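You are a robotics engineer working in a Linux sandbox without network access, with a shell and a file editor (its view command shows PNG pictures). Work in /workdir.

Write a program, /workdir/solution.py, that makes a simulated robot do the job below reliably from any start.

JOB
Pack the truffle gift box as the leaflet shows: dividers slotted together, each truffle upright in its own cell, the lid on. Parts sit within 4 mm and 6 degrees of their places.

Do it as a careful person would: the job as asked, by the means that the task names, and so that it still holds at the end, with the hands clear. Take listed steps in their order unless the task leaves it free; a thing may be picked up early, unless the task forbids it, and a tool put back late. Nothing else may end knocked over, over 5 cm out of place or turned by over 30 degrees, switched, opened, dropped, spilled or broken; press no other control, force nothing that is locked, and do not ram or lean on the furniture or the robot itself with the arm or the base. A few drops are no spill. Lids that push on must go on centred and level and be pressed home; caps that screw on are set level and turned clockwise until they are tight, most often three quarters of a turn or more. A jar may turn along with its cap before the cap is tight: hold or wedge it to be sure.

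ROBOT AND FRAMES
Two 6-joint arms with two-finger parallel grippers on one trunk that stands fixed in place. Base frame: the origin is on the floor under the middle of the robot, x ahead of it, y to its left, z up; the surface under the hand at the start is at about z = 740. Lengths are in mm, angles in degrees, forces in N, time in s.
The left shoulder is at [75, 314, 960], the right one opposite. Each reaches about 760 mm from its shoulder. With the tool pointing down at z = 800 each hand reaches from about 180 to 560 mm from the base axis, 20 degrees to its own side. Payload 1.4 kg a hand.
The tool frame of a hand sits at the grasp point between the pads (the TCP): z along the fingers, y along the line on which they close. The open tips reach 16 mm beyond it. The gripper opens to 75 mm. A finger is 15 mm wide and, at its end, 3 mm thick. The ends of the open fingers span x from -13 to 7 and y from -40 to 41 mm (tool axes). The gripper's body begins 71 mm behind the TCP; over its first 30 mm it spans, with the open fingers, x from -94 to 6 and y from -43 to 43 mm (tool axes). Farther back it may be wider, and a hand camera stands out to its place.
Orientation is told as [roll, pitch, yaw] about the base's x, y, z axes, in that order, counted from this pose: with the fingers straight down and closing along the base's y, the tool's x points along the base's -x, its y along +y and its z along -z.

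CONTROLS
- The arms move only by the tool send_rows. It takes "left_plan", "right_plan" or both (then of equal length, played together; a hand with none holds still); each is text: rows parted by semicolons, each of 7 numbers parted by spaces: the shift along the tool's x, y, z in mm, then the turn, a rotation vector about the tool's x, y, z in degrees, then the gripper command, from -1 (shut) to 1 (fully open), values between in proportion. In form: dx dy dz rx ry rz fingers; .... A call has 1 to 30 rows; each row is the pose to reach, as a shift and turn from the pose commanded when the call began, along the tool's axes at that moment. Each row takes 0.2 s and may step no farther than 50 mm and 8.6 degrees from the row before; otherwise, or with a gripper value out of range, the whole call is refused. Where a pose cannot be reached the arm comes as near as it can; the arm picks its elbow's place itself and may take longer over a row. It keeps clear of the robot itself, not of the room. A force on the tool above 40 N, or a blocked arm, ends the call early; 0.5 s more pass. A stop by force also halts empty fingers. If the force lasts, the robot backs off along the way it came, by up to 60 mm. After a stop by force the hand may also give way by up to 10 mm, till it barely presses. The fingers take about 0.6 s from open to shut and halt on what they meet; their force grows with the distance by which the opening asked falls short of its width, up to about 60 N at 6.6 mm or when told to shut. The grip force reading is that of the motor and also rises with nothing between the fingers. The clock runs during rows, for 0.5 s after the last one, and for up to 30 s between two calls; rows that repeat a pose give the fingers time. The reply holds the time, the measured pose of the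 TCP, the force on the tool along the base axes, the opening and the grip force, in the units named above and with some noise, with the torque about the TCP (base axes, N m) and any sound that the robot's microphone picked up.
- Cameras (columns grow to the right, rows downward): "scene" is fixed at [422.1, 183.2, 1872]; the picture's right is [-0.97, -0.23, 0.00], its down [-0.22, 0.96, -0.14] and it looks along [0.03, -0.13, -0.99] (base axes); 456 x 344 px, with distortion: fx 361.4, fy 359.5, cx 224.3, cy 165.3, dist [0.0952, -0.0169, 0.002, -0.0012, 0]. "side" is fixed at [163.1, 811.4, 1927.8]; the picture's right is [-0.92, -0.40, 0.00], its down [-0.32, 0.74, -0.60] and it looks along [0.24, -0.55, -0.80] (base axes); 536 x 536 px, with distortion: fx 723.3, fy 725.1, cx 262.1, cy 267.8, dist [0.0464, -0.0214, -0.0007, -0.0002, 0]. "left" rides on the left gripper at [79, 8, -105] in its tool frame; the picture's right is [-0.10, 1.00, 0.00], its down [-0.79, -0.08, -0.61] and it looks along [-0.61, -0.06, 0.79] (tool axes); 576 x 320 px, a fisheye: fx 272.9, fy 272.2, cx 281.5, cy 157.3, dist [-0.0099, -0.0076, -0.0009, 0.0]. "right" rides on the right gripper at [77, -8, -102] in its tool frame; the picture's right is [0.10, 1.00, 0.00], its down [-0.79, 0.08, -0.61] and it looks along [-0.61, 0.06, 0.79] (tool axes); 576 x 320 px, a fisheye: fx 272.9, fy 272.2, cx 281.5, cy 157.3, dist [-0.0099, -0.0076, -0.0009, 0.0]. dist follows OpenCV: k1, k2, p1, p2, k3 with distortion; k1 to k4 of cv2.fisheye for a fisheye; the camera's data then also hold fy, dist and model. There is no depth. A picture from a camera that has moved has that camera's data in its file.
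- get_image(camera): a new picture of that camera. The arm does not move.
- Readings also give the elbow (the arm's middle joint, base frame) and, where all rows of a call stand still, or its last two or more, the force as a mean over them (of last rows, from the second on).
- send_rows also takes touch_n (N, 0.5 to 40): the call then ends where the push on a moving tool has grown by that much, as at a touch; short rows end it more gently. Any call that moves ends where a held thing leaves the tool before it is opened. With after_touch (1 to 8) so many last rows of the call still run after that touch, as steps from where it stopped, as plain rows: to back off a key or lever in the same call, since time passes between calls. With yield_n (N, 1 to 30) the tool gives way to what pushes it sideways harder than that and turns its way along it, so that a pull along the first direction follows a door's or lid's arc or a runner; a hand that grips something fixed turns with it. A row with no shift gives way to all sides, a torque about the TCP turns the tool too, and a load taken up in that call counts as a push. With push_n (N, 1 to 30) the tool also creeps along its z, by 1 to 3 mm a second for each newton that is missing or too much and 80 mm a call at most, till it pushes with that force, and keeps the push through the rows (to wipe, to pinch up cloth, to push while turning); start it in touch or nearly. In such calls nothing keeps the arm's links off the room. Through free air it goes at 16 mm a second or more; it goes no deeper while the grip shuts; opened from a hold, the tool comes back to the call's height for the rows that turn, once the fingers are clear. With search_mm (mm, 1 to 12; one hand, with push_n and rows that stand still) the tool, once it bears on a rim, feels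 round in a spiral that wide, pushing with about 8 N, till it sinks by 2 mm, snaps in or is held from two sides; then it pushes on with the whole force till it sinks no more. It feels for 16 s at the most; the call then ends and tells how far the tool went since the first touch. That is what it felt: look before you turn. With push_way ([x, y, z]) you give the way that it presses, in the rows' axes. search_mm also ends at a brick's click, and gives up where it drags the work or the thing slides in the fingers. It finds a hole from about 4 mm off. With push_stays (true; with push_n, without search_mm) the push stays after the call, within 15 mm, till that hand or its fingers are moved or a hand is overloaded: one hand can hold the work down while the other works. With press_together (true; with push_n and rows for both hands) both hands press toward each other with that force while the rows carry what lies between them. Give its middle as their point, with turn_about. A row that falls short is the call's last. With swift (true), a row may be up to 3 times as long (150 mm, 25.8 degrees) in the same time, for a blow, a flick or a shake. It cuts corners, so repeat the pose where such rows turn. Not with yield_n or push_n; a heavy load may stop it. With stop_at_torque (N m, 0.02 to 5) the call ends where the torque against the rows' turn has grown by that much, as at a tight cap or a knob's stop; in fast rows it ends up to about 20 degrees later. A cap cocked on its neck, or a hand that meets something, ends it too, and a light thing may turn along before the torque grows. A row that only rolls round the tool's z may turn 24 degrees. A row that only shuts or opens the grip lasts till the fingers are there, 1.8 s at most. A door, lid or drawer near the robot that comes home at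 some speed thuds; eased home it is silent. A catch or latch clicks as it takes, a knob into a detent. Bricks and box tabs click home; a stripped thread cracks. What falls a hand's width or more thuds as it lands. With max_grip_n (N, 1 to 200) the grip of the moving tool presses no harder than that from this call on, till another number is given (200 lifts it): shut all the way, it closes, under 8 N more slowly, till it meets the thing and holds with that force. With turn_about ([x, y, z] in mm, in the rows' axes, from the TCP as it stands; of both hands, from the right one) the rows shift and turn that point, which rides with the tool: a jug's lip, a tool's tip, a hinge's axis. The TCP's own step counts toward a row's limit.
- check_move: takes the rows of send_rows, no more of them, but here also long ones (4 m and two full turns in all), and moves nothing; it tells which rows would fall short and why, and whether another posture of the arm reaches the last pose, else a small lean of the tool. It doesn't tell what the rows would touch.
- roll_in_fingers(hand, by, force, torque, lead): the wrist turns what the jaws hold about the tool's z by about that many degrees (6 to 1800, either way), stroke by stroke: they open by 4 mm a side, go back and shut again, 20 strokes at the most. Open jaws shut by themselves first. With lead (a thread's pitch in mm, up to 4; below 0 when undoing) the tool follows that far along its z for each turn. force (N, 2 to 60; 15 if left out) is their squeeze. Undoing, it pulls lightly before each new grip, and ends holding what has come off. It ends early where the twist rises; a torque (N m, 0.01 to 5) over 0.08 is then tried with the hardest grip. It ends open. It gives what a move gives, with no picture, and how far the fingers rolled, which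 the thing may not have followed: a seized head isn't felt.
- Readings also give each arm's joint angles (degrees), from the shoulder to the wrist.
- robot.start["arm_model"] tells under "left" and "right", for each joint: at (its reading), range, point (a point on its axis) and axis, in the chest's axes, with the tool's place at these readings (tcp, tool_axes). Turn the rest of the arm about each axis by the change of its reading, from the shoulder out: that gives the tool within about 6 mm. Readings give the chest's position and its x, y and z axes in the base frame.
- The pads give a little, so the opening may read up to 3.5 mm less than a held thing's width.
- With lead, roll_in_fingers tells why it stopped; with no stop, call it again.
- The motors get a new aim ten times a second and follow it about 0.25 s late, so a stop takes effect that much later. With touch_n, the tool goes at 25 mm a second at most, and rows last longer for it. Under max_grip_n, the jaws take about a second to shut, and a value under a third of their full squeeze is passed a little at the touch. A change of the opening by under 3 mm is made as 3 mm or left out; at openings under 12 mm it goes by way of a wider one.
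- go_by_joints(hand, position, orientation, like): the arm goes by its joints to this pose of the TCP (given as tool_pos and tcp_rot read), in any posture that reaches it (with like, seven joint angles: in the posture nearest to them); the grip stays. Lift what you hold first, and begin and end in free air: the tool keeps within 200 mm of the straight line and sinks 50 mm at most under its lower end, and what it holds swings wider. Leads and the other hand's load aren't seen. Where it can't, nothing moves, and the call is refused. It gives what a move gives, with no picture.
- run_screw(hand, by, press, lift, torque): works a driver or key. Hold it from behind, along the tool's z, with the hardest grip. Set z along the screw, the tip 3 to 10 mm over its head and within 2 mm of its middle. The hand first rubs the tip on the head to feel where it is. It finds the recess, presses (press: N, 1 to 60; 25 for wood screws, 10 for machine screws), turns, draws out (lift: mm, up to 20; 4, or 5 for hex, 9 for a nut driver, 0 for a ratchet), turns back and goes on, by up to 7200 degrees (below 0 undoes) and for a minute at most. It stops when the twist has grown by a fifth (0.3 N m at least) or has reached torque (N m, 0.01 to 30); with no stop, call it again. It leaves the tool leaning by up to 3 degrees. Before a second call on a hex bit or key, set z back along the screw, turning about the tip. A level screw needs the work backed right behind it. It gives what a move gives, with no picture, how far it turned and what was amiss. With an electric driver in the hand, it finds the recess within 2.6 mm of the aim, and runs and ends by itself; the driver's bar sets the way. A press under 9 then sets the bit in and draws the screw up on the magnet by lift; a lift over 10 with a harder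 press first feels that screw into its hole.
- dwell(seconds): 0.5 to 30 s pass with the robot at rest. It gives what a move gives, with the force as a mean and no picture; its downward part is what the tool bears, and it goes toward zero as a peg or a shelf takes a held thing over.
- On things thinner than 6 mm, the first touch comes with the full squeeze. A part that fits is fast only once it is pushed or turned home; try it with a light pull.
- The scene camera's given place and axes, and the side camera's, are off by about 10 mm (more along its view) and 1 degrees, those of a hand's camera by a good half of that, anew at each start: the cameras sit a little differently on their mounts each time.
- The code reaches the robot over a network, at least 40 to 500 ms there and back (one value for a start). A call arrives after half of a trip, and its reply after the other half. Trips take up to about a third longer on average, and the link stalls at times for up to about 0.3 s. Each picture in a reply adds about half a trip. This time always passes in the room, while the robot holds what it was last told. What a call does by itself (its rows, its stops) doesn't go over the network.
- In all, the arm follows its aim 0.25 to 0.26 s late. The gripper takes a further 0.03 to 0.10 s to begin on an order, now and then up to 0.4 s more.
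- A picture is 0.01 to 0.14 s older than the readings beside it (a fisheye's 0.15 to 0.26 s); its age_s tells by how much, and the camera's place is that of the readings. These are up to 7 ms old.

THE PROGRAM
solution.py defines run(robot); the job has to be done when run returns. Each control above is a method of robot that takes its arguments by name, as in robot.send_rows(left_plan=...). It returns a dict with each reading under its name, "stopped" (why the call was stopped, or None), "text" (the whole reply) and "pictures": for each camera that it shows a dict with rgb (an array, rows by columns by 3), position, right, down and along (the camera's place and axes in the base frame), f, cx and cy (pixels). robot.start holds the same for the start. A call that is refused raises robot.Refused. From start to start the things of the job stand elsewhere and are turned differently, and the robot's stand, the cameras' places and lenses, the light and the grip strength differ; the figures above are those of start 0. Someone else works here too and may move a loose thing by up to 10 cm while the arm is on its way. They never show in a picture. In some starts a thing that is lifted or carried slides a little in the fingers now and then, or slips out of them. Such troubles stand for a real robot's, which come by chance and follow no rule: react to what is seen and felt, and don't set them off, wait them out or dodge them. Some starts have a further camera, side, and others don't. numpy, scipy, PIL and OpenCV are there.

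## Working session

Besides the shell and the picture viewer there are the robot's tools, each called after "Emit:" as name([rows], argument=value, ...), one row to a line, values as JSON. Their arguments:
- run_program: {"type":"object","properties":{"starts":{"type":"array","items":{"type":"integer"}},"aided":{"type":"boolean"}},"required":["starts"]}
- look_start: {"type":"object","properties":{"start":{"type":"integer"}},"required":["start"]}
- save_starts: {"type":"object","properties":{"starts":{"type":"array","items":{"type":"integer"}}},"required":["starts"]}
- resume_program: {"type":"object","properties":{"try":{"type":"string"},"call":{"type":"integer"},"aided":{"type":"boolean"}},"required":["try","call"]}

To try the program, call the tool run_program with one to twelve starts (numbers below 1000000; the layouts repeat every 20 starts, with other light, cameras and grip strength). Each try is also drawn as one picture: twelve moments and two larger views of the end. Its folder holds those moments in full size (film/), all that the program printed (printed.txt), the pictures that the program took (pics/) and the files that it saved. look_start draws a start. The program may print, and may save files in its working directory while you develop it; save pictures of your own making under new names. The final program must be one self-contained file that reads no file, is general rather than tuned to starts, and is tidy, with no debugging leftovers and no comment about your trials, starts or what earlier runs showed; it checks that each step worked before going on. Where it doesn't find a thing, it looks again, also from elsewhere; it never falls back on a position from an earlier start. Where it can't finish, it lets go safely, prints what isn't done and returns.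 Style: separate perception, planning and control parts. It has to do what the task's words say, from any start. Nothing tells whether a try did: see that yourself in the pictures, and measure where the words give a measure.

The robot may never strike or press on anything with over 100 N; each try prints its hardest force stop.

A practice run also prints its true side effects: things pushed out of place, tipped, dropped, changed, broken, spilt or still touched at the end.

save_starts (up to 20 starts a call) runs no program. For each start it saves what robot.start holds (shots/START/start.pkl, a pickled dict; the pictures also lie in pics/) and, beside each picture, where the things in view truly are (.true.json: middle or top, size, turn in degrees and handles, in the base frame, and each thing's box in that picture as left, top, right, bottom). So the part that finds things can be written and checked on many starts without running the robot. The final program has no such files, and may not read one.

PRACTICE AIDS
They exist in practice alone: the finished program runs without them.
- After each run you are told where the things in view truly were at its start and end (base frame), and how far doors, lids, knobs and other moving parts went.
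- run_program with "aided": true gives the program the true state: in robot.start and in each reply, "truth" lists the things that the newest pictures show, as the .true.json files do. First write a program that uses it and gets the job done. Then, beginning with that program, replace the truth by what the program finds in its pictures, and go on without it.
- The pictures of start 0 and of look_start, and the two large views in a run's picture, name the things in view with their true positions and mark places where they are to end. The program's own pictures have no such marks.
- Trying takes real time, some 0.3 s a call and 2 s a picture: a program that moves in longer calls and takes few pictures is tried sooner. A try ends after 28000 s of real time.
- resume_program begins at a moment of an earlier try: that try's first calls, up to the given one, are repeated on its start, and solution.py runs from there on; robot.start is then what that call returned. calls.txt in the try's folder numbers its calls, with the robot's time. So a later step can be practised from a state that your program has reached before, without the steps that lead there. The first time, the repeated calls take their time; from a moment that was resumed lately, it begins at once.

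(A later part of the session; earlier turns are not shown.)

View /tmp/a.png

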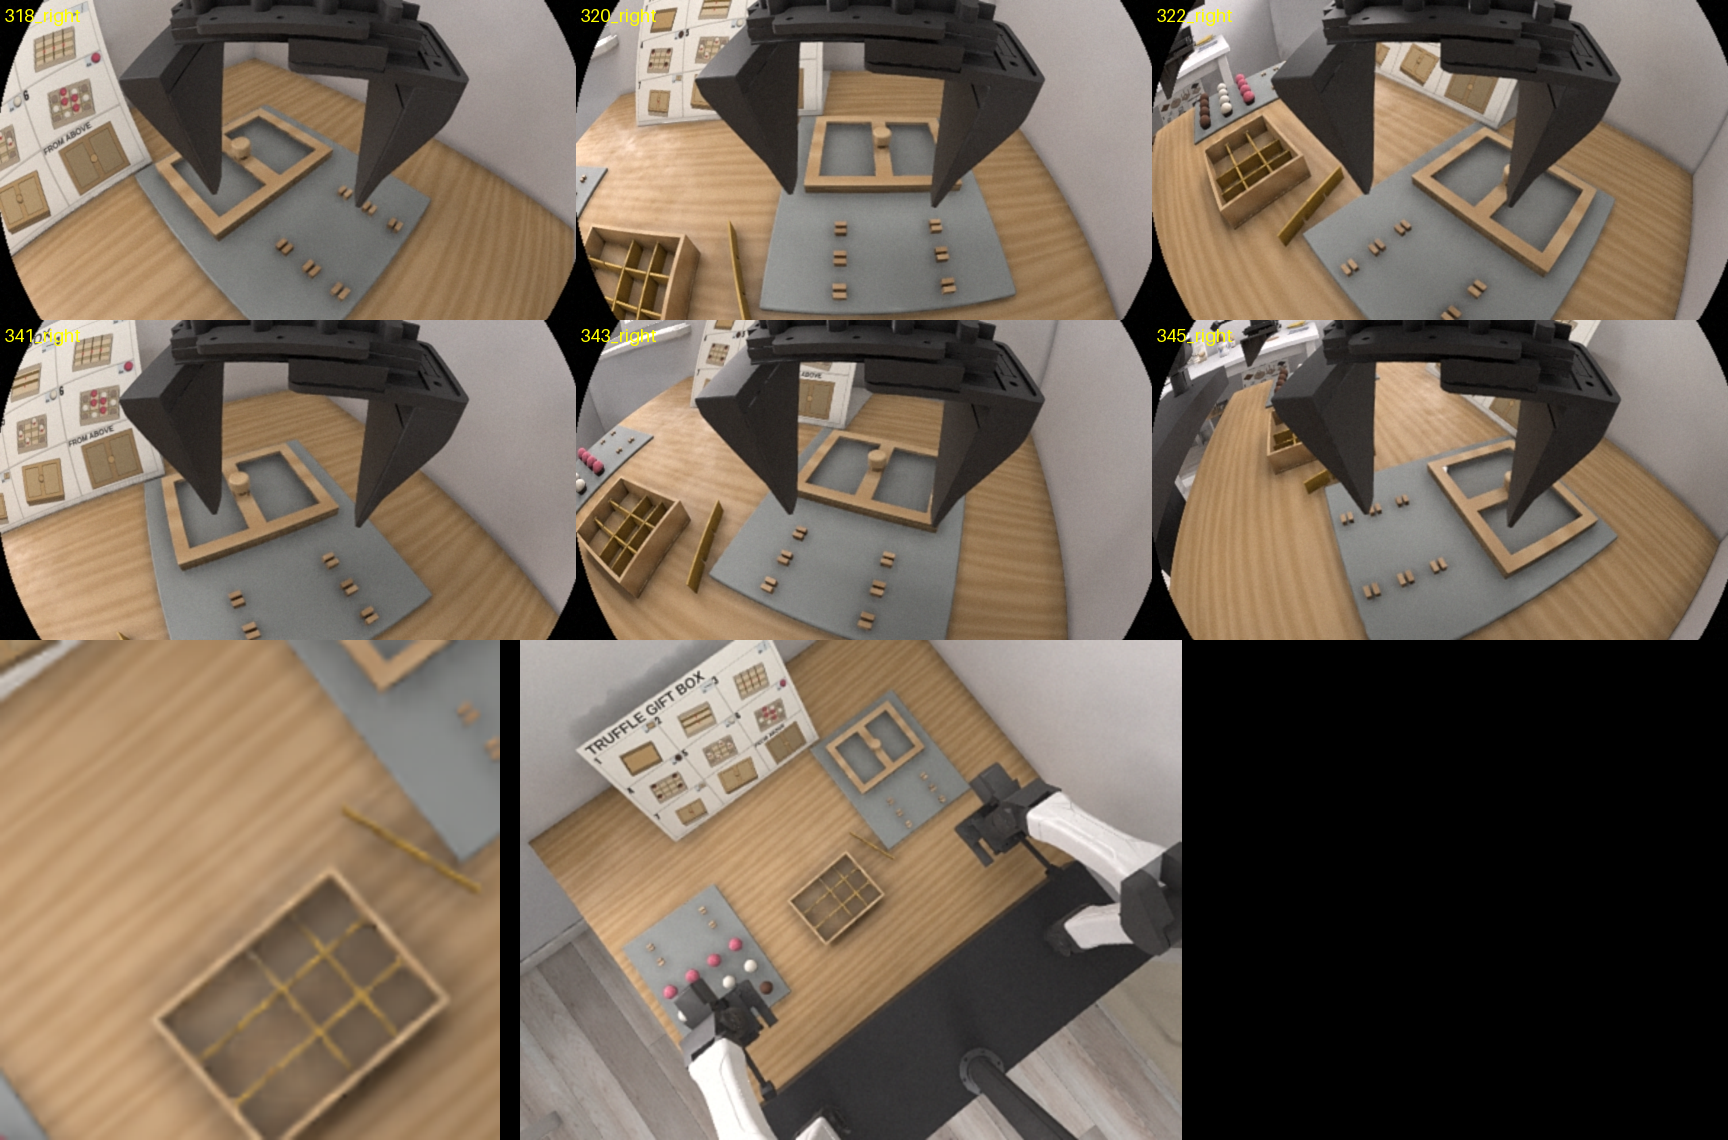

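```bash
cd /workdir && cat src/80_job.py src/50_survey.py
```

```text
class Packer:
    """The job, step by step. A step that runs into trouble is begun again after a fresh look round."""

    TRIES = 5

    def __init__(self, robot):
        self.robot = robot
        self.left, self.right = self.arms = [Arm(robot, hand) for hand in ("left", "right")]
        self.box, self.lid = Site("box", BOX), Site("lid", LID)
        self.trays = {arm: Site(arm.hand + " tray", TRAY) for arm in self.arms}
        self.box_at_hand = self.troubled = False
        self.reopenings = 0
        self.steps = self.plan()

    def plan(self):
        """The steps, as (name, function, its arguments)."""
        return ([("wake the %s arm" % arm.hand, wake, arm) for arm in (self.right, self.left)]
                + [("find the box, the lid and the trays", self.take_overview)]
                + [("calibrate the %s arm" % arm.hand, self.calibrate, arm) for arm in self.arms]
                + [("place a " + kind, self.place_card, kind, place) for kind, place in DIVIDERS]
                + [("place a %s truffle" % kind, self.place_truffle, kind, place) for kind, place in TRUFFLES]
                + [("push the %s tray back" % arm.hand, self.tidy, arm) for arm in self.arms]
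                + self.plan_closing())

    def plan_closing(self):
        return [("check the truffles", self.inspect), ("match the arms", self.match), ("put the lid on", self.close_box),
                ("check the truffles under the lid", self.inspect_closed)]

    def work(self):
        """Goes through the steps, and returns the names of those that aren't done."""
        undone = []
        while self.steps:
            checkpoint(self)
            name, step, *arguments = self.steps[0]
            if not any(self.attempt(name, step, arguments) for _ in range(self.TRIES)):
                if self.carrier or step not in (self.tidy, self.inspect, self.match):
                    break
                undone.append(name)
            self.steps.pop(0)
        return undone + [name for name, *_ in self.steps]

    def attempt(self, name, step, arguments):
        try:
            if self.troubled:
                self.recover()
            step(*arguments)
            self.troubled = False
        except Trouble as trouble:
            print("Trouble (%s): %s" % (name, trouble))
            note("TROUBLE", name, trouble)
            self.troubled = True
        return not self.troubled

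    @property
    def carrier(self):
        """The arm that holds something, if any."""
        return next((arm for arm in self.arms if arm.load), None)

    def use(self, arm):
        """Gives the work space to this arm."""
        for other in self.arms:
            if other is not arm:
                other.park()
        return arm

    def recover(self):
        """Clears the hands, and forgets what may have changed."""
        for arm in self.arms:
            if not arm.load and arm.asked_opening < 14:
                arm.fingers(arm.opening + 4 if arm.opening > 16 else 16)
            arm.park()
            if arm.load:
                check_load(arm, arm.eye.view())
            self.trays[arm].things = []
        self.box_at_hand = False
        self.take_overview()

    def take_overview(self):
        """Finds the sites with the fixed cameras."""
        for arm in self.arms:
            arm.park()
        sites = {"box": self.box, "lid": self.lid, "left": self.trays[self.left], "right": self.trays[self.right]}
        for camera in ("scene", "side", "scene"):
            if sites and camera in self.robot.start["pictures"]:
                for name, found in overview(View(self.robot.get_image(camera=camera)["pictures"][camera])).items():
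                    if found is not None and name in sites:
                        sites.pop(name).take_hint(found)
        for site in sites.values():
            if site.pose is None:
                raise Trouble("can't find the " + site.name)

    def bring_box(self):
        """Makes sure that the box stands at the work place."""
        for _ in range(4):
            if self.box_at_hand:
                return
            arm = self.use(self.right if self.left.load else self.left)
            find(arm, self.box)
            self.box_at_hand = at_work_place(self.box, 32, 14)
            if not self.box_at_hand:
                fetch_box(arm, self.box)
        raise Trouble("the box doesn't come along")

    def calibrate(self, arm):
        self.bring_box()
        calibrate(self.use(arm), self.box)

    def choose(self, kind):
        """The nearest loose part of this kind, and the arm that has it on its tray."""
        def choices():
            return [(arm, thing) for arm, tray in self.trays.items() for thing in tray.things if thing.kind == kind]

        for arm in sorted(self.arms, key=lambda arm: len(self.trays[arm].things)):
            if not choices():
                survey(self.use(arm), self.trays[arm], self.box, self.lid)
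        if not choices():
            raise Trouble("can't find a " + kind)
        return min(choices(), key=lambda choice: self.trays[choice[0]].distance(choice[1]))

    def packed(self, kind, place):
        upright = [thing for thing in self.box.things if thing.kind == kind and thing.shape not in TOPPLED]
        return next((thing for thing in upright if np.linalg.norm((thing.place - place)[:3, 3]) < 12), None)

    def rescue(self, arm, site, truffle):
        tray = self.trays[arm]
        rescue(self.use(arm), site, truffle, tray, [self.box, self.lid, *self.trays.values()])
        survey(arm, tray, self.box, self.lid)

    def gather_strays(self):
        """Takes stock of the box, and brings truffles that have gone astray in or near it to a tray."""
        arm = self.use(self.left)
        for _ in range(4):
            survey_box(self.box, look_into(arm, self.box, ROUND_BOX), self.trays.values())
            packed = [self.packed(kind, place) for kind, place in TRUFFLES]
            strays = [truffle for truffle in self.box.truffles if truffle not in packed]
            note("strays", tell(self.box), len(strays))
            if not strays:
                return
            if not self.trays[arm].things:
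                survey(arm, self.trays[arm], self.box, self.lid)
            self.rescue(arm, self.box, max(strays, key=lambda truffle: truffle.place[2, 3]))

    def ready_truffle(self, kind):
        """Like choose. A truffle that lies, or stands where the hand has no room, is looked at again and then set right."""
        for looks in range(5):
            arm, truffle = self.choose(kind)
            if is_ready(arm, self.trays[arm], truffle, self.box):
                return arm, truffle
            if looks:
                self.rescue(arm, self.trays[arm], truffle)
            else:
                survey(self.use(arm), self.trays[arm], self.box, self.lid)
        raise Trouble("can't stand a %s up" % kind)

    def place_card(self, kind, place):
        """Brings a divider from its tray to its place in the box, unless it is there."""
        self.bring_box()
        if self.troubled and not self.carrier and not self.packed(kind, place):
            find_seated(self.box, look_into(self.use(self.left), self.box), kind, place)
        if not self.packed(kind, place):
            arm, card = (self.carrier, self.carrier.load) if self.carrier else self.choose(kind)
            if not self.use(arm).load:
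                pull_tray(arm, self.trays[arm], card)
                take_card(arm, self.trays[arm], card)
            set_card(arm, self.box, facing_on(self.box, place, -45 * arm.side))

    def place_truffle(self, kind, place):
        """The same for a truffle."""
        if self.carrier and self.carrier.load.kind != kind:
            put_back(self.carrier)
        self.bring_box()
        if self.troubled and not self.carrier and not self.packed(kind, place):
            self.gather_strays()
        if not self.packed(kind, place):
            arm, truffle = (self.carrier, self.carrier.load) if self.carrier else self.ready_truffle(kind)
            place = facing_on(self.box, place, -45 * arm.side)
            if not self.use(arm).load:
                take_truffle(arm, self.trays[arm], truffle, place)
            set_truffle(arm, self.box, place)

    def tidy(self, arm):
        tray = self.trays[arm]
        if tray.home is not None:
            return_tray(self.use(arm), tray)

    def inspect(self):
        """Looks at all truffles once more, and sets right those that are missing or off their places."""
        for _ in range(4):
            for kind, place in TRUFFLES:
                self.place_truffle(kind, place)
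            views = look_into(self.use(self.left), self.box)
            for _, place in TRUFFLES:
                check_cell(self.box, views, place)
            parts = [(self.packed(kind, place), place) for kind, place in TRUFFLES]
            note("inspect", *["%+.1f,%+.1f" % tuple(t.place[:2, 3] - p[:2, 3]) if t else None for t, p in parts])
            if not all(truffle for truffle, _ in parts):
                raise Trouble("a truffle is missing from its cell")
            askew = [(truffle, place) for truffle, place in parts if apart(truffle.place, place) > TOLERANCE]
            if not askew:
                return
            for truffle, cell in askew:
                centre_truffle(self.left, self.box, truffle, cell)
        raise Trouble("a truffle stays off its place")

    def match(self):
        self.bring_box()
        self.right.attend(self.lid)   # so that the lid's site keeps the corrections as they are now
        watch_box(self.left, self.box)
        match_arms(self.right, self.left, self.box)

    @property
    def lid_is_over_box(self):
        return apart(self.lid.pose, self.box.last_seen) < BOX_SIZE[1]

    def close_box(self):
        arm, watcher = self.right, self.left
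        if not arm.load:
            if self.lid_is_over_box:
                self.box.pose, self.lid.pose = self.box.last_seen, at_height(self.lid.pose, TABLE_Z + WINDOW)
                watch_box(watcher, self.box)
                if is_closed(watcher, self.box):
                    return
            find(self.use(arm), self.lid)
            take_lid(arm, self.lid)
        self.bring_box()
        watch_box(watcher, self.box)
        see_box(watcher, self.box)
        set_lid(arm, watcher, self.box)

    def inspect_closed(self):
        """The box may have had a jolt while the lid went on: then it is opened, and the last steps are done anew."""
        if jolted_truffles(self.use(self.left), self.box):
            if self.reopenings == 2:
                raise Trouble("a truffle stays off its place")
            print("Truffles have shifted under the lid.")
            self.reopenings += 1
            self.lid.pose = self.box.pose @ lid_seat(self.box)
            self.steps += [("take the lid off again", self.open_box)] + self.plan_closing()

    def open_box(self):
        """Takes the lid back to where it lay, unless it slips off elsewhere."""
        arm = self.use(self.right)
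        if not arm.load and self.lid_is_over_box:
            on_box = Site("lid", LID)   # a site of its own, since the arm's errors differ there
            on_box.pose, on_box.home = at_height(self.lid.pose, lid_seat(self.box)[2, 3] + TABLE_Z), self.lid.home
            arm.attend(self.box)
            find(arm, on_box)
            take_lid(arm, on_box)
        if arm.load:
            self.lid.pose, arm.load.source = self.lid.home, self.lid
            put_back(arm)

    def withdraw(self):
        for arm in sorted(self.arms, key=lambda arm: arm.load is not None):
            with suppress(Trouble):
                if arm.load:
                    put_back(arm)
            with suppress(Trouble):
                arm.let_go(max(arm.opening + 3, 16) if arm.asked_opening < 14 else arm.asked_opening)
                arm.park()


def run(robot):
    packer = Packer(robot)
    undone = packer.work()
    packer.withdraw()
    for name in undone:
        print("Not done:", name)


FLAVOURS = ("carob", "coconut", "raspberry")
GRID_STEP = 2.5

# Colours against the trays' grey, as the logarithms of red over green, blue over green, and green.
MATERIALS = {"carob": (0.33, -0.18, -0.75), "coconut": (0.05, -0.04, 0.05), "raspberry": (0.62, 0.17, -0.55),
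             "cup": (0.18, -0.13, -1.45), "pale wood": (0.2, -0.26, -0.35), "wood": (0.28, -0.45, -0.45),
             "gold": (0.28, -1.0, -0.55)}
CUP = list(MATERIALS).index("cup")


def directions(count):
    """Unit vectors, spread evenly all round."""
    z = 1 - (2 * np.arange(count) + 1) / count
    angles = np.arange(count) * np.pi * (3 - np.sqrt(5))
    return np.stack([np.sqrt(1 - z * z) * np.cos(angles), np.sqrt(1 - z * z) * np.sin(angles), z], 1)


ALL_ROUND = directions(400)


def level_grid(half_length, half_width, z):
    steps = [np.arange(-half, half, GRID_STEP) for half in (half_length, half_width)]
    return np.stack(np.meshgrid(*steps, [z]), -1)[:, :, 0]


def within(points, size, margin=0.0):
    return np.all(np.abs(points[..., :2]) < size[:2] + margin, -1)


def tray_grid(margin):
    """Points on a tray and on the table round it, in the tray's frame."""
    grid = level_grid(*TRAY_SIZE[:2] + margin, 0.0)
    grid[within(grid, TRAY_SIZE), 2] = TRAY_SIZE[2]
    return grid


def clear_of(points, site, other, size, margin):
    """Of these points in the site's frame, those that lie outside the other site."""
    return points[~within(apply(inverse(other.pose) @ site.pose, points), size, margin)]


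def tray_colour(views):
    """The tray's own colour: the commonest tint on it, which neither shadows, glare nor the things on it shift."""
    colours = np.vstack([colours[shown] for colours, shown in (view.sample(tray_grid(-5)[::6, ::6]) for view in views)])
    colours = colours[colours.max(1) < 245] + 1
    if len(colours) < 20:
        return views[0].grey
    tints = np.log(colours / colours[:, 1:2])
    alike = np.array([np.linalg.norm(tints - tint, axis=1) < 0.06 for tint in tints])
    plain = alike[alike.sum(1).argmax()]
    return np.exp(np.median(tints[plain], 0)) * np.median(colours[plain, 1])


def materials(view, points):
    """For each point, 1 for the material that its colour is nearest to; all 0 where it doesn't show."""
    colours, shown = view.sample(points)
    red, green, blue = np.moveaxis(np.log(colours / view.grey + 0.03), -1, 0)
    away = np.stack([red - green, blue - green, green], -1)[..., None, :] - list(MATERIALS.values())
    return np.eye(len(MATERIALS))[np.linalg.norm(away * (1, 1, 0.12), axis=-1).argmin(-1)] * shown[..., None]


def flavour(site, views, truffle):
    """A truffle's kind by its colour; None if mostly something else shows there. Cups often look like carob."""
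    points, votes = apply(truffle.place, Truffle.CENTRE) + TRUFFLE_RADIUS * ALL_ROUND, 0.0
    for view in views:
        eye = view.pose[:3, 3]
        facing = (unit(eye - points) * ALL_ROUND).sum(1)
        votes += (facing * (facing > 0.35) * ~site.hides(points, eye, truffle)) @ materials(view, points)
    best = (votes[:len(FLAVOURS)] * (0.4, 1, 1)).argmax()
    note("flavour", FLAVOURS[best], float(votes[:CUP + 1].sum() / max(votes.sum(), 1)), votes)
    return FLAVOURS[best] if votes[:CUP + 1].sum() > 0.5 * votes.sum() and votes[best] > 8 else None


def add_truffle(site, views, place, spread, least, least_toppled):
    """Adds a truffle to the site's list if one shows near this place, with at least that share of its outline.

    It is taken to stand, unless a toppled one fits clearly better.
    """
    truffle = Thing("truffle", TRUFFLE, place)
    support = site.fit(truffle, views, (spread, spread, 1))
    truffle.kind = flavour(site, views, truffle)
    if not truffle.kind:
        return False
    trials = [Thing(truffle.kind, shape, truffle.place) for shape in TOPPLED if support < 0.92]
    supports = [site.fit(trial, views) for trial in trials]
    note("stance", float(support), float(max(supports, default=0)))
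    if max(supports, default=0) > support + 0.05:
        truffle, support, least = trials[np.argmax(supports)], max(supports), least_toppled
    if support > least:
        site.things.append(truffle)
    return support > least


def truffle_scores(site, views, feet):
    """How much the views look as if a truffle were on each of these points, 0 to 1: by its ball, or by that and its cup."""
    total, count = 0.0, 0.0
    for view in views:
        eye, T = view.pose[:3, 3], inverse(view.pose)
        ball = [part[:, 3:-2] for part in Truffle.rims(feet + Truffle.CENTRE, eye, 18)]
        points, tangents = map(np.hstack, zip(ball, Truffle.cups(feet, eye, 5)))
        at, normals = view.outline(apply(T, points), rotate(T, tangents))
        crowns = feet + Truffle.CENTRE + (0, 0, 8)
        telling = view.telling(at) * ~site.hides(crowns, eye)[:, None]
        sweet = ~materials(view, crowns)[:, CUP + 1:].any(1, keepdims=True)
        total += view.edge_response(at, normals, False, 2) * (telling > 0) * sweet
        count += telling
    least = min(1.6, 0.7 * len(views))
    return np.max([total[:, :n].mean(1) / np.maximum(count[:, :n].mean(1), least) for n in (ball[0].shape[1], None)], 0)


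def find_truffles(site, views, feet, least):
    """Adds to the site's list the truffles that stand or lie on any of these points."""
    scores = np.concatenate([truffle_scores(site, views, part) for part in np.array_split(feet, 14)])
    for _ in range(30):
        best = scores.argmax()
        if scores[best] < 0.3:
            break
        note("peak", float(scores[best]), feet[best])
        found = add_truffle(site, views, pose(feet[best]), 2, least, 0.8)
        scores[np.linalg.norm(feet - feet[best], axis=1) < TRUFFLE_RADIUS * (1.7 if found else 0.7)] = 0


def survey_tray(tray, views, box, lid):
    """Lists the dividers and the truffles on the tray and next to it.

    The tray's rim alone may leave a view some pixels off, so the things first found serve to align the views anew.
    """
    grey = tray_colour(views)
    for _ in range(2):
        for view in views:
            view.grey = grey
            if tray.truffles:
                tray.align(view)
        tray.things = []
        find_dividers(tray, views)
        feet = clear_of(clear_of(tray_grid(40).reshape(-1, 3), tray, box, BOX_SIZE, 5), tray, lid, LID_SIZE, 5)
        for card in tray.things:
            feet = feet[~within(apply(inverse(card.place), feet), np.array([card.shape.half + 5, TRUFFLE_RADIUS - 2]))]
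        find_truffles(tray, views, feet, 0.6)
        if not tray.truffles:
            break


def survey_box(box, views, trays):
    """Lists anew the truffles in the box's cells, on top of them, and on the table round the box."""
    box.things = [thing for thing in box.things if thing not in box.truffles or any(in_cell(thing, cell) for cell in CELLS)]
    feet = level_grid(*BOX_SIZE[:2] + (170, 110), 0.0).reshape(-1, 3)
    for site, size, margin in [(box, BOX_SIZE, 10)] + [(tray, TRAY_SIZE, 0) for tray in trays]:
        feet = clear_of(feet, box, site, size, margin)
    find_truffles(box, views, np.vstack([feet, level_grid(*BOX_SIZE[:2] - 15, RIB_TOP).reshape(-1, 3)]), 0.72)
    for cell in CELLS:
        check_cell(box, views, cell)


def in_cell(thing, cell):
    return thing.kind in FLAVOURS and np.linalg.norm(thing.place[:3, 3] - cell[:3, 3]) < 12


def check_cell(box, views, cell):
    """Lists anew what is in the cell. A truffle that was stood there is taken to be upright still."""
    known = next((thing for thing in box.things if in_cell(thing, cell)), None)
    if known and known.shape is TRUFFLE and box.fit(known, views, (3, 3, 1)) > 0.3 and flavour(box, views, known):
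        return
    box.things = [thing for thing in box.things if thing is not known]
    add_truffle(box, views, cell, 3, 0.3, 0.35)


def find_seated(box, views, kind, place):
    """Adds a divider to the box's list if it shows at its place there."""
    thing = Thing(kind, SEATED[kind], place)
    if box.fit(thing, views, (0.5, 1, 0.5)) > 0.5:
        box.things.append(thing)


def find_dividers(tray, views):
    grid = tray_grid(0)
    column = grid[:, :, None] + np.outer((3, 7, 11, 15, 19), (0, 0, 1))
    gold, count = 0.0, 0.0
    for view in views:
        colours, shown = view.sample(column)
        share = np.clip((yellowness(colours) - yellowness(view.grey) - 0.06) / 0.12, 0, 1)
        gold += (share * shown).mean(-1)
        count += shown.mean(-1)
    gold = (gold / np.maximum(count, 0.8)).astype(np.float32)
    yaws = np.arange(0, 180, 3.0)
    half = int(SHORT_DIVIDER.half / GRID_STEP)
    bar = np.zeros((2 * half + 1,) * 2, np.float32)
    bar[half] = 1 / len(bar)
    bars = [cv2.warpAffine(bar, cv2.getRotationMatrix2D((half, half), -yaw, 1), bar.shape) for yaw in yaws]
    for _ in range(8):
        scores = np.array([cv2.filter2D(gold, -1, bar, borderType=cv2.BORDER_CONSTANT) for bar in bars])
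        k, row, column = np.unravel_index(scores.argmax(), scores.shape)
        if scores[k, row, column] < 0.33:
            break
        place = flat_pose(*grid[row, column], yaws[k])
        along, across = np.moveaxis(apply(inverse(place), grid)[..., :2], -1, 0)
        strip = (np.abs(across) < 4) & (np.abs(along) < 125) & (gold > 0.6 * scores[k, row, column])
        first, last = np.percentile(along[strip], (2, 98))
        gold[(np.abs(across) < 25) & (np.abs(along) < 125)] = 0
        kind, shape = ("long divider", LONG_DIVIDER) if last - first > 127 else ("short divider", SHORT_DIVIDER)
        thing = Thing(kind, shape, place @ shift((first + last) / 2))
        note("bar", float(scores[k, row, column]), place[:3, 3], yaws[k], float(last - first))
        if last - first > 90 and scores[k, row, column] + tray.fit(thing, views, (5, 1.5, 1)) > 1:
            tray.things.append(thing)
```

```bash
cd /workdir && cat src/70_skills.py
```

```text
def wake(arm):
    """Parks the arm and finds how its camera sits."""
    with suppress(Trouble):
        arm.swing_to(parking_pose(arm.side))
    for yaw in (0, -25, 25):
        arm.move(parking_pose(arm.side) @ turn(z=yaw * arm.side))
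        shots = []
        for opening in (20, 45, Arm.OPEN):
            arm.fingers(opening)
            shots.append((arm.eye.picture(), arm.opening))
        if arm.eye.fit_mount(shots):
            break


def find(arm, site):
    """Looks for the box or the lid where it is thought to be and where it last was, from one side after the other."""
    arm.attend(site)
    guesses = [site.pose] + [T for T in [site.last_seen] if T is not None and apart(T, site.pose) > 40]
    for ahead, aside, height, yaw in ((-80, 0, 110, 0), (-110, 50, 160, -20), (-110, -50, 160, 20)):
        for site.pose in (T for T in guesses if T[1, 3] * arm.side > -170):
            arm.move(viewpoint(arm, site, ahead, aside, height, yaw, 20), opening=Arm.OPEN)
            if arm.eye.look(site, (UNKNOWN, FAR), least=0.55):
                return
    raise Trouble("can't find the " + site.name)


def hover_over(arm, site, plan_grip, heights, opening):
    """Comes down over a site, looking at each height, and plans anew if it has been shifted. Returns the grip."""
    for _ in range(4):
        grip = plan_grip()
        for height in heights:
            arm.move(shift(z=height) @ site.pose @ grip, opening=opening)
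            arm.see(site)
            if apart(arm.pose, site.pose @ grip) > 15:
                break
        else:
            return grip
    raise Trouble("the looks at the %s don't agree" % site.name)


def fetch_box(arm, box):
    """Draws the box to the work place by an end wall."""
    end = inverse(box.pose) @ facing(box.pose, 90 * arm.side)
    depth, opening = (9, 14) if box.things else (12, 30)
    grip = hover_over(arm, box, lambda: end @ wall_grip(arm, box.pose @ end, depth), (45, 18), opening)
    arm.move(box.pose @ grip, step=15, touching=True)
    arm.fingers(2.5, rest=4)
    box.pose = flat_pose(*WORK_PLACE, TABLE_Z, 90 * arm.side) @ inverse(end)
    arm.move(shift(z=1) @ box.pose @ grip, step=15, touching=True)
    arm.fingers(min(opening, 20))
    arm.move(shift(z=50) @ arm.pose)


def calibrate(arm, box):
    """Learns the arm's errors by looking at the box from three sides."""
    sightings = []
    arm.attend(box)
    for ahead, aside, height, yaw in ((-60, 0, 110, 0), (-20, 55, 90, -35), (-20, -55, 90, 35)):
        arm.move(viewpoint(arm, box, ahead, aside, height, yaw), opening=Arm.OPEN)
        arm.see(box, *((NEAR, UNKNOWN) if sightings else (UNKNOWN, FAR)))
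        sightings.append((arm.read_pose, inverse(arm.pose) @ box.pose))
        if not arm.eye.learn(box, sightings):
            arm.set_errors(np.zeros(3), np.zeros(3))
            raise Trouble("the looks at the box don't agree")


def survey(arm, tray, box, lid):
    """Finds the dividers and the truffles on the tray and next to it."""
    tray.things, views = [], []
    arm.attend(tray)
    stances = ROUND_TRAY + SURVEY_SHIFTS[tray.surveys % len(SURVEY_SHIFTS)]
    tray.surveys += 1
    for stance in stances:
        arm.move(viewpoint(arm, tray, *stance), opening=Arm.OPEN)
        view = arm.eye.look(tray, [(*spread, 1.5, 0.4) for spread in ((4, 1) if views else (18, 2.5), (35, 6))])
        views += [view] if view else []
    if not views:
        raise Trouble("can't find the " + tray.name)
    survey_tray(tray, views, box, lid)
    arm.eye.grey = views[0].grey
    note("survey", tell(tray))


def aim_at(arm, site, thing, grip, heights, opening):
    """Comes down over a thing, looking at each height; grip is the tool's pose in the thing's frame."""
    arm.attend(site)
    for height in heights:
        for _ in range(3):
            arm.move(shift(z=height) @ site.pose @ thing.place @ grip, opening=opening)
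            if site.fit(thing, [arm.see(site, NEAR)], (4, 3, 1)) < 0.45:
                raise Trouble("lost sight of the " + thing.kind)
            if apart(arm.pose, site.pose @ thing.place @ grip) < 3 + height / 8:
                break


def pull_tray(arm, tray, wanted):
    """Draws the tray near by a divider, till the hand can take all of them upright."""
    def reach_with(card, way, spare):
        return arm.reaches(shift(-way, 0, 60) @ tray.pose @ card.place @ card_pinch(card.shape), spare)

    cards = sorted((thing for thing in tray.things if isinstance(thing.shape, Divider)), key=tray.distance)
    for card in cards:
        card.place = facing_on(tray, card.place, -90 * arm.side)
    if reach_with(wanted, 0, 8):
        return
    way = next((way for way in range(0, 200, 10) if reach_with(cards[-1], way, 22)), None)
    if way is None:
        raise Trouble("can't reach the " + wanted.kind)
    start = tray.pose @ cards[0].place
    hook = inverse(start) @ least_lean(arm, lambda roll: card_grip(start, depth=11, roll=roll * arm.side))
    aim_at(arm, tray, cards[0], hook, (70, 25), 18)
    start = tray.pose @ cards[0].place
    tray.home = tray.pose if tray.home is None else tray.home
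    arm.move(start @ hook, step=15)
    # The wrist bends under the pull and would lift the card, so the path sinks.
    end = card_grip(shift(-way - 35, -8 * arm.side) @ start, depth=20)
    arm.move(shift(-30, 0, -8) @ start @ hook, end, step=10, touching=True)
    slack = shift(6) @ card_grip(flat_pose(*arm.pose[:2, 3], start[2, 3], heading(start)), depth=18)
    arm.move(slack, step=10, touching=True)
    tray.pose = shift(*(arm.pose[:2, 3] - start[:2, 3]) + (3, 0)) @ tray.pose
    arm.rise(45)
    arm.see(tray, (8, 3, 2, 0.5))
    note("pulled", tray.pose[:3, 3], heading(tray.pose), truth("long"))


def return_tray(arm, tray):
    """Pushes the tray back to where it stood, with a fingertip on each side of its near edge's middle."""
    arm.attend(tray)
    for _ in range(4):
        arm.move(viewpoint(arm, tray, -125, 0, 130), opening=Arm.OPEN)
        arm.see(tray, (10, 4, 1.5, 0.4))
        note("pushed", tray.pose[:3, 3], heading(tray.pose), tray.home[:3, 3], heading(tray.home))
        if apart(tray.pose, tray.home) < 30:
            return
        edge = (-TRAY_SIZE[0], 0, 2)
        start, end = facing(tray.pose, 0) @ tips_at(edge), facing(tray.home, 0) @ tips_at(edge, pitch=10)
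        arm.move(shift(-14, 0, 70) @ start, shift(-14, 0, 20) @ start)
        arm.move(shift(-14) @ start, shift(15) @ start, shift(25) @ end, step=10, touching=True)
        tray.pose = shift(*(arm.pose[:2, 3] - start[:2, 3])) @ tray.pose
        arm.move(shift(-20) @ arm.pose, shift(-20, 0, 70) @ arm.pose)
    raise Trouble("the %s doesn't slide back" % tray.name)


def see_box(arm, box, **options):
    """The two arms' errors differ, so this allows more than the box is fetched to."""
    view = arm.see(box, **options)
    if not at_work_place(box, 70, 22):
        raise Trouble("the box has moved")
    return view


def offset(arm, box, place, **options):
    """Looks how far the load is from a place in the box, along that place's axes."""
    miss = untwist(inverse(place) @ arm.eye.hand_in(see_box(arm, box, **options)) @ arm.load.held)
    note("offset", miss, truth("box"), truth(arm.load.kind, box.pose @ place))
    return miss


def check_grip(arm):
    """A thick load has gone if the fingers have shut."""
    if arm.opening < 16:
        kind, arm.load = arm.load.kind, None
        raise Trouble("the %s isn't in the fingers" % kind)


def check_load(arm, view):
    """Finds whether the load is still in the fingers, and how it lies there now."""
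    load = arm.load
    if isinstance(load.shape, Divider):
        held = arm.eye.card_in_hand(view, load.shape, load.held)
        if held is None:
            arm.load = None
            raise Trouble("the %s isn't in the fingers" % load.kind)
    else:
        check_grip(arm)
        held = arm.eye.in_hand(view, TRUFFLE, load.held, (2, 0.3, 2, 0.01, 0.01, 0.01)) if load.shape is TRUFFLE else None
    load.held = load.held if held is None else held


def put_back(arm):
    """Sets the load down where it was taken from."""
    site = arm.load.source
    arm.attend(site)
    down = arm.carrying_to(site.pose @ arm.load.place)
    arm.move(at_height(arm.pose, TABLE_Z + 110), at_height(down, TABLE_Z + 110), touching=True)
    arm.move(down, step=10, touching=True)
    arm.let_go(arm.opening + 8)
    arm.rise(60, step=15)


def take_card(arm, site, card):
    grip = card_pinch(card.shape)
    aim_at(arm, site, card, grip, (45, 14), 14)
    arm.settle(site.pose @ card.place @ grip, within=1.2)
    error = untwist(inverse(site.pose @ card.place) @ arm.pose @ inverse(grip))
    card.held = inverse(twist(error * IN_PLANE) @ grip)
    arm.grip(site, card, 30)
    arm.rise(12, step=4, rest=0, touching=True)
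    arm.rise(60)


def carry_over(arm, box, place):
    """Brings the load to a place over the box, also if the box has been shifted; returns the view from there."""
    arm.attend(box)
    for _ in range(3):
        arm.move(arm.carrying_to(box.pose @ place))
        view = see_box(arm, box)
        if apart(arm.pose, arm.carrying_to(box.pose @ place)) < 8:
            return view
    raise Trouble("the looks at the box don't agree")


def level_card(arm, box, rest, press):
    """Stands the card on something flat, so that it turns level in a light grip."""
    card = arm.load
    check_load(arm, carry_over(arm, box, at_height(rest, CLEAR)))
    arm.move(arm.carrying_to(box.pose @ at_height(rest, WINDOW + 12)), arm.carrying_to(box.pose @ shift(z=-press) @ rest),
             step=10, touching=True, max_grip_n=5)
    believed = arm.eye.hand_in(see_box(arm, box, keep=False)) @ card.held
    slip = untwist(inverse(believed) @ flat_pose(*believed[:2, 3], rest[2, 3], heading(believed)))
    note("level", slip, truth(card.kind, box.pose @ rest))
    if slip[2] < -8:
        raise Trouble("the %s doesn't get down into the box" % card.kind)
    card.held = card.held @ twist(slip * IN_PLANE)
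    arm.fingers(0, rest=2, max_grip_n=60)
    arm.move(arm.carrying_to(box.pose @ at_height(rest, WINDOW + 2)), step=10)
    see_box(arm, box)


def skew(card, miss):
    """How far the card's worse end is off its line."""
    return abs(miss[1]) + card.shape.half * abs(np.radians(miss[5]))


def line_up_card(arm, box, hover):
    """Turns the card straight between the walls, which centre it lengthwise, and brings it over its slots.

    Each correction ends on the way down, so that the joints' friction acts as it will in the slots.
    Returns False if the card has come to rest on something.
    """
    card, goal = arm.load, arm.carrying_to(box.pose @ hover)
    arm.move(shift(z=2) @ goal, step=7, rest=0, touching=True)
    for _ in range(5):
        arm.move(shift(z=6) @ goal, goal, step=7, touching=True)
        miss = offset(arm, box, hover)
        if miss[2] > 2 and arm.force[2] > 6:
            return False
        card.held = card.held @ shift(np.clip(miss[0], -1, 1) - miss[0])
        if skew(card, miss) < 1.0 and miss[2] < 2:
            break
        goal = arm.steered_to(arm.carrying_to(box.pose @ hover))
    return True


def regrip_card(arm, box, place, height):
    """Takes a new hold of a card that stands in its slots, this far above its place. It may drop meanwhile."""
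    grip = card_pinch(arm.load.shape)
    arm.move(shift(z=1) @ arm.pose, touching=True)
    arm.fingers(12)
    arm.settle(box.pose @ shift(z=height / 3) @ place @ grip, within=1.5, tries=2)
    arm.fingers(0, rest=7, max_grip_n=30)
    arm.load.held = inverse(grip)


def slot_card(arm, box, place):
    """Lowers the card and tells whether it is home. It is pushed only lightly, since it wedges in the box if it tilts.

    If it has slid in the fingers, these may be what keeps it from going home.
    """
    card = arm.load
    arm.sink(HOVER - BOX_WALL + 9)
    miss = offset(arm, box, place, keep=False)
    if 2 < miss[2] < 8:
        arm.rise(-miss[2] - 2, step=3, touching=True)
        miss = offset(arm, box, place, keep=False)
    if skew(card, miss) > 3.5:
        return False
    if 3 <= miss[2] < CARD_HEIGHT - 3.5 and np.linalg.norm((card_pinch(card.shape) @ card.held)[:3, 3]) > 5:
        regrip_card(arm, box, place, miss[2])
    return miss[2] < 3


def set_card(arm, box, place):
    card = arm.load
    for press, aside in ((10, 0), (6, 0), (6, -1), (6, 1), (6, -2), (6, 2)):
        level_card(arm, box, card_rest(card.shape, place), press)
        hover = at_height(place, HOVER) @ shift(y=aside)
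        if line_up_card(arm, box, hover) and slot_card(arm, box, place):
            break
        arm.move(*(arm.carrying_to(box.pose @ at_height(hover, z)) for z in (WINDOW, CLEAR)), step=8, touching=True)
    else:
        raise Trouble("the %s doesn't go home" % card.kind)
    arm.let_go(16)
    box.things.append(Thing(card.kind, SEATED[card.kind], place))
    arm.rise(50)


def take_truffle(arm, tray, truffle, cell):
    grip = truffle_grip(cell)
    truffle.place = inverse(tray.pose) @ facing_arm(arm, tray.pose @ truffle.place)
    aim_at(arm, tray, truffle, grip, (30,), AROUND)
    for _ in range(3):
        arm.move(tray.pose @ truffle.place @ grip, step=10)
        view = arm.see(tray, NEAR)
        if tray.fit(truffle, [view]) < 0.45:
            raise Trouble("lost sight of the " + truffle.kind)
        miss = difference(inverse(truffle.place) @ arm.eye.hand_in(view), grip)
        note("reach", miss)
        if np.all(np.abs(miss[:3]) < (2.0, 2.5, 1.3)):
            break
    else:
        if np.any(np.abs(miss[:3]) > 4):
            raise Trouble("can't get at the " + truffle.kind)
    truffle.held = centred(inverse(arm.eye.hand_in(view)) @ truffle.place, Truffle.CENTRE)
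    arm.grip(tray, truffle, 4)
    arm.rise(60, step=15, rest=0, touching=True)
    check_grip(arm)


def steer(arm, box, tool, within, tries):
    """Works the tool to a pose in the box's frame, by sight."""
    for _ in range(tries):
        miss = difference(arm.eye.hand_in(see_box(arm, box)), tool)
        note("steer", miss)
        if np.hypot(*miss[:2]) < within and -2.5 < miss[2] < 1.3:
            break
        if arm.force[2] > 6:
            raise Trouble("the %s hand doesn't get into the cell" % arm.hand)
        arm.move(arm.steered_to(box.pose @ tool), step=5, touching=True)


def enter_cell(arm, box, tool):
    """Lowers the tool to a pose in the box's frame, with a stop above the dividers."""
    arm.settle(box.pose @ shift(z=12) @ tool, within=1.5, tries=2)
    steer(arm, box, shift(z=12) @ tool, 2.0, 2)
    arm.move(arm.steered_to(box.pose @ tool), step=6, touching=True)
    steer(arm, box, tool, 1.1, 3)


def set_truffle(arm, box, place):
    """Stands the truffle in its cell. The fingers narrow on their way out, so that they can't take the dividers along."""
    truffle = arm.load
    check_load(arm, carry_over(arm, box, shift(z=48) @ place))
    enter_cell(arm, box, place @ shift(*RELEASE) @ inverse(truffle.held))
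    check_grip(arm)
    arm.let_go(IN_CELL)
    truffle.place = place
    box.things.append(truffle)
    arm.rise(13, step=5, touching=True)
    arm.fingers(IN_CELL - 5, rest=2)
    arm.rise(32, step=16)
    view = see_box(arm, box)
    if box.fit(truffle, [view], (3, 3, 1)) < 0.55 or not flavour(box, [view], truffle):
        check_cell(box, look_into(arm, box), place)
    if truffle not in box.things:
        raise Trouble("the %s isn't in its cell" % truffle.kind)
    note("placed", untwist(inverse(place) @ truffle.place)[:2], 1.2, truth("box"), truth(truffle.kind, box.pose @ place))


def centre_truffle(arm, box, truffle, cell):
    tool, opening = centring_pinch(arm, box, truffle, cell)
    arm.attend(box)
    arm.move(at_height(arm.goal, max(arm.goal[2, 3], TABLE_Z + 80)), box.pose @ shift(z=40) @ tool, opening=IN_CELL)
    see_box(arm, box)
    enter_cell(arm, box, tool)
    with suppress(Trouble):   # the fingers may ride over its top, which is told as a loss
        arm.fingers(opening, rest=5, max_grip_n=3)
    arm.fingers(opening + 7)
    arm.rise(40, step=10)
    box.fit(truffle, [see_box(arm, box)], (3, 3, 1))
    note("centred", truffle.place[:2, 3] - cell[:2, 3], truth(truffle.kind, box.pose @ cell))


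def look_into(arm, box, viewpoints=INTO_CELLS):
    views = []
    arm.attend(box)
    for stance in viewpoints:
        arm.move(viewpoint(arm, box, *stance), opening=Arm.OPEN)
        views.append(see_box(arm, box))
    return views


def take_stray(arm, site, truffle, grip):
    """Takes a truffle from wherever it lies. The hand goes by the truffle alone, since the site may be out of view."""
    spot = Site(truffle.kind, truffle.shape)
    spot.pose = site.pose @ truffle.place
    covers = [(shape, inverse(spot.pose) @ T) for shape, T in obstacles([site], spot.pose)]
    arm.attend(site)
    arm.attend(spot)
    arm.move(at_height(arm.goal, max(arm.goal[2, 3], TABLE_Z + 110)), shift(z=75) @ spot.pose @ grip, opening=AROUND - 4)
    for height, spread in ((45, 8), (22, 4), (0, 3)):
        arm.settle(shift(z=height) @ spot.pose @ grip, within=1.5, tries=2)
        arm.see(spot, (spread, 0.001, 1.5, 0.001), covers=covers)
    arm.settle(spot.pose @ grip, within=1.2, tries=2)
    note("stray", spot.pose[:3, 3], truth("truffle", spot.pose))
    arm.grip(site, truffle, 4)
    arm.rise(60, step=15, rest=0, touching=True)


def take_out(arm, box, truffle, cell):
    """Takes a truffle from a cell, where there is room for the fingers only once it is in the middle."""
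    if apart(truffle.place, cell) > 2:
        centre_truffle(arm, box, truffle, cell)
    tool = cell @ truffle_grip(cell)
    arm.attend(box)
    arm.move(at_height(arm.goal, max(arm.goal[2, 3], TABLE_Z + 80)), box.pose @ shift(z=45) @ tool, opening=IN_CELL)
    see_box(arm, box)
    enter_cell(arm, box, shift(z=RELEASE[2]) @ tool)
    arm.sink(6)
    note("out", difference(arm.eye.hand_in(see_box(arm, box, keep=False)), tool), arm.force, truth("truffle", box.pose @ cell))
    arm.grip(box, truffle, 4)
    arm.rise(15, step=4, rest=0, touching=True)
    arm.rise(45, step=15, rest=0, touching=True)


def rescue(arm, site, truffle, tray, sites):
    """Stands a stray truffle on a free spot of the tray, as nearly upright as one grip allows."""
    parts = obstacles(sites, site.pose @ truffle.place)
    cell = next((place for _, place in TRUFFLES if site.shape is BOX and in_cell(truffle, place)), None)
    if cell is None:
        grip, last_grip = righting_grips(arm, site.pose @ truffle.place, truffle.shape.axis, parts)
    else:
        cell = facing_on(site, cell, -45 * arm.side)
        last_grip = truffle_grip(cell)
    spot = free_spot(arm, tray, last_grip, parts)
    if cell is None:
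        take_stray(arm, site, truffle, grip)
    else:
        take_out(arm, site, truffle, cell)
    truffle.kind, truffle.source, truffle.place, truffle.held = "stray truffle", tray, shift(z=1) @ spot, inverse(last_grip)
    check_grip(arm)
    put_back(arm)
    note("rescued", truth("truffle", tray.pose @ spot))


def take_lid(arm, site):
    site.pose = facing(site.pose, 90)
    site.home = site.pose if site.home is None else site.home
    arm.attend(site)
    grip = hover_over(arm, site, lambda: knob_grip(arm, (site.pose, site.home)), (35,), 48)
    arm.move(shift(z=20) @ site.pose @ grip)
    arm.settle(site.pose @ grip, within=1.5)
    hand = arm.eye.hand_in(arm.see(site, NEAR, keep=False))
    note("knob", difference(hand, grip))
    lid = Thing("lid", LID, np.eye(4))
    lid.held = centred(inverse(hand), (0, 0, KNOB_FOOT))
    arm.grip(site, lid, 45)
    arm.rise(24, step=6, rest=0, touching=True)
    arm.move(shift(-130, 0, 78) @ arm.goal, step=15)
    check_grip(arm)


def watch_box(arm, box):
    arm.park()
    arm.attend(box)
    arm.move(watching_pose(arm, box), opening=Arm.OPEN)


def match_arms(arm, watcher, box):
    """Corrects the arm so that it reckons the box to be where the watching arm does."""
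    arm.attend(box)
    arm.move(at_height(arm.goal, max(arm.goal[2, 3], TABLE_Z + 105)), lidding_pose(box), opening=Arm.OPEN)
    hand = arm.eye.hand_in(see_box(arm, box))
    see_box(watcher, box)
    note("match", difference(box.pose @ hand, arm.pose))
    arm.correct(difference(box.pose @ hand, arm.pose))


def see_lid(watcher, box, guess, spread=(2, 2, 2, 1, 1, 1)):
    """The lid's pose in the box's frame."""
    view = watcher.see(box, (2, 0.7, 0.3, 0.1), covers=[(LID, guess)], least=0.3)
    hand = watcher.eye.hand_in(view)
    seen = watcher.eye.in_hand(view, LID, inverse(hand) @ guess, spread, (14, 14, 5, 2, 2, 2))
    if seen is None:
        raise Trouble("lost sight of the lid")
    note("lid", untwist(hand @ seen), truth("box"), truth("lid"))
    return hand @ seen


def is_seated(lid, seat):
    miss = untwist(inverse(seat) @ lid)
    return np.hypot(*miss[:2]) < 3.5 and miss[2] < 2.8 and np.hypot(*miss[3:5]) < 1.3 and abs(miss[5]) < 2.5


def is_closed(watcher, box):
    with suppress(Trouble):
        return is_seated(see_lid(watcher, box, lid_seat(box)), lid_seat(box))
    return False


def set_lid(arm, watcher, box):
    """Puts the lid on and presses it home, guided by the other hand's camera."""
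    def moved(lid, goal, spread=(2, 2, 2, 1, 1, 1), touching=False):
        before = arm.pose
        if touching:
            arm.move(goal, step=3, touching=True)
        else:
            arm.settle(goal, within=0.5)
        check_grip(arm)
        return see_lid(watcher, box, inverse(box.pose) @ arm.pose @ inverse(before) @ box.pose @ lid, spread)

    seat = lid_seat(box)
    arm.attend(box)
    arm.move(*(arm.carrying_to(box.pose @ shift(z=z) @ seat) for z in (75, 25)), step=25)
    check_grip(arm)
    lid = see_lid(watcher, box, shift(z=25) @ seat, (5, 5, 5, 3, 3, 3))
    for aside in ((0, 0), (0, 1), (-1, 0), (1, -1), (0, -1), (1, 0)):
        above = seat @ shift(*aside, LID_SKIRT + 4) @ shift(*LID_LEAD)
        for _ in range(4):
            lid = moved(lid, box.pose @ above @ inverse(box.pose @ lid) @ arm.pose)
            miss = untwist(inverse(above) @ lid)
            if np.abs(miss[:2]).max() + 1.5 * abs(miss[5]) < 0.8:
                break
        lid = moved(lid, shift(z=-LID_SKIRT - 8 - miss[2]) @ arm.goal, (2, 2, 3, 2, 2, 1), touching=True)
        if is_seated(lid, seat):
            break
        lid = moved(lid, shift(z=LID_SKIRT + 10) @ arm.goal, (2, 2, 3, 2, 2, 1), touching=True)
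    else:
        raise Trouble("the lid doesn't go on")
    arm.rise(-10, step=3, touching=True)
    arm.rise(11, touching=True)
    arm.let_go(48)
    arm.rise(70, step=15)
    if not is_closed(watcher, box):
        raise Trouble("the lid didn't stay on")


def jolted_truffles(arm, box):
    """Looks through the lid's panes, and returns the truffles that are off their places."""
    lid = Thing("lid", LID_FRAME, lid_seat(box))
    box.things.append(lid)
    try:
        views = look_into(arm, box)
        seen = [truffle for truffle in box.truffles if box.fit(truffle, views, (3, 3, 1)) > 0.55]
    finally:
        box.things.remove(lid)
    note("through", *["%+.1f,%+.1f" % tuple(t.place[:2, 3] - min((p for _, p in TRUFFLES), key=lambda p: apart(p, t.place))[:2, 3]) for t in seen])
    return [truffle for truffle in seen if min(apart(truffle.place, place) for _, place in TRUFFLES) > JOLTED]
```

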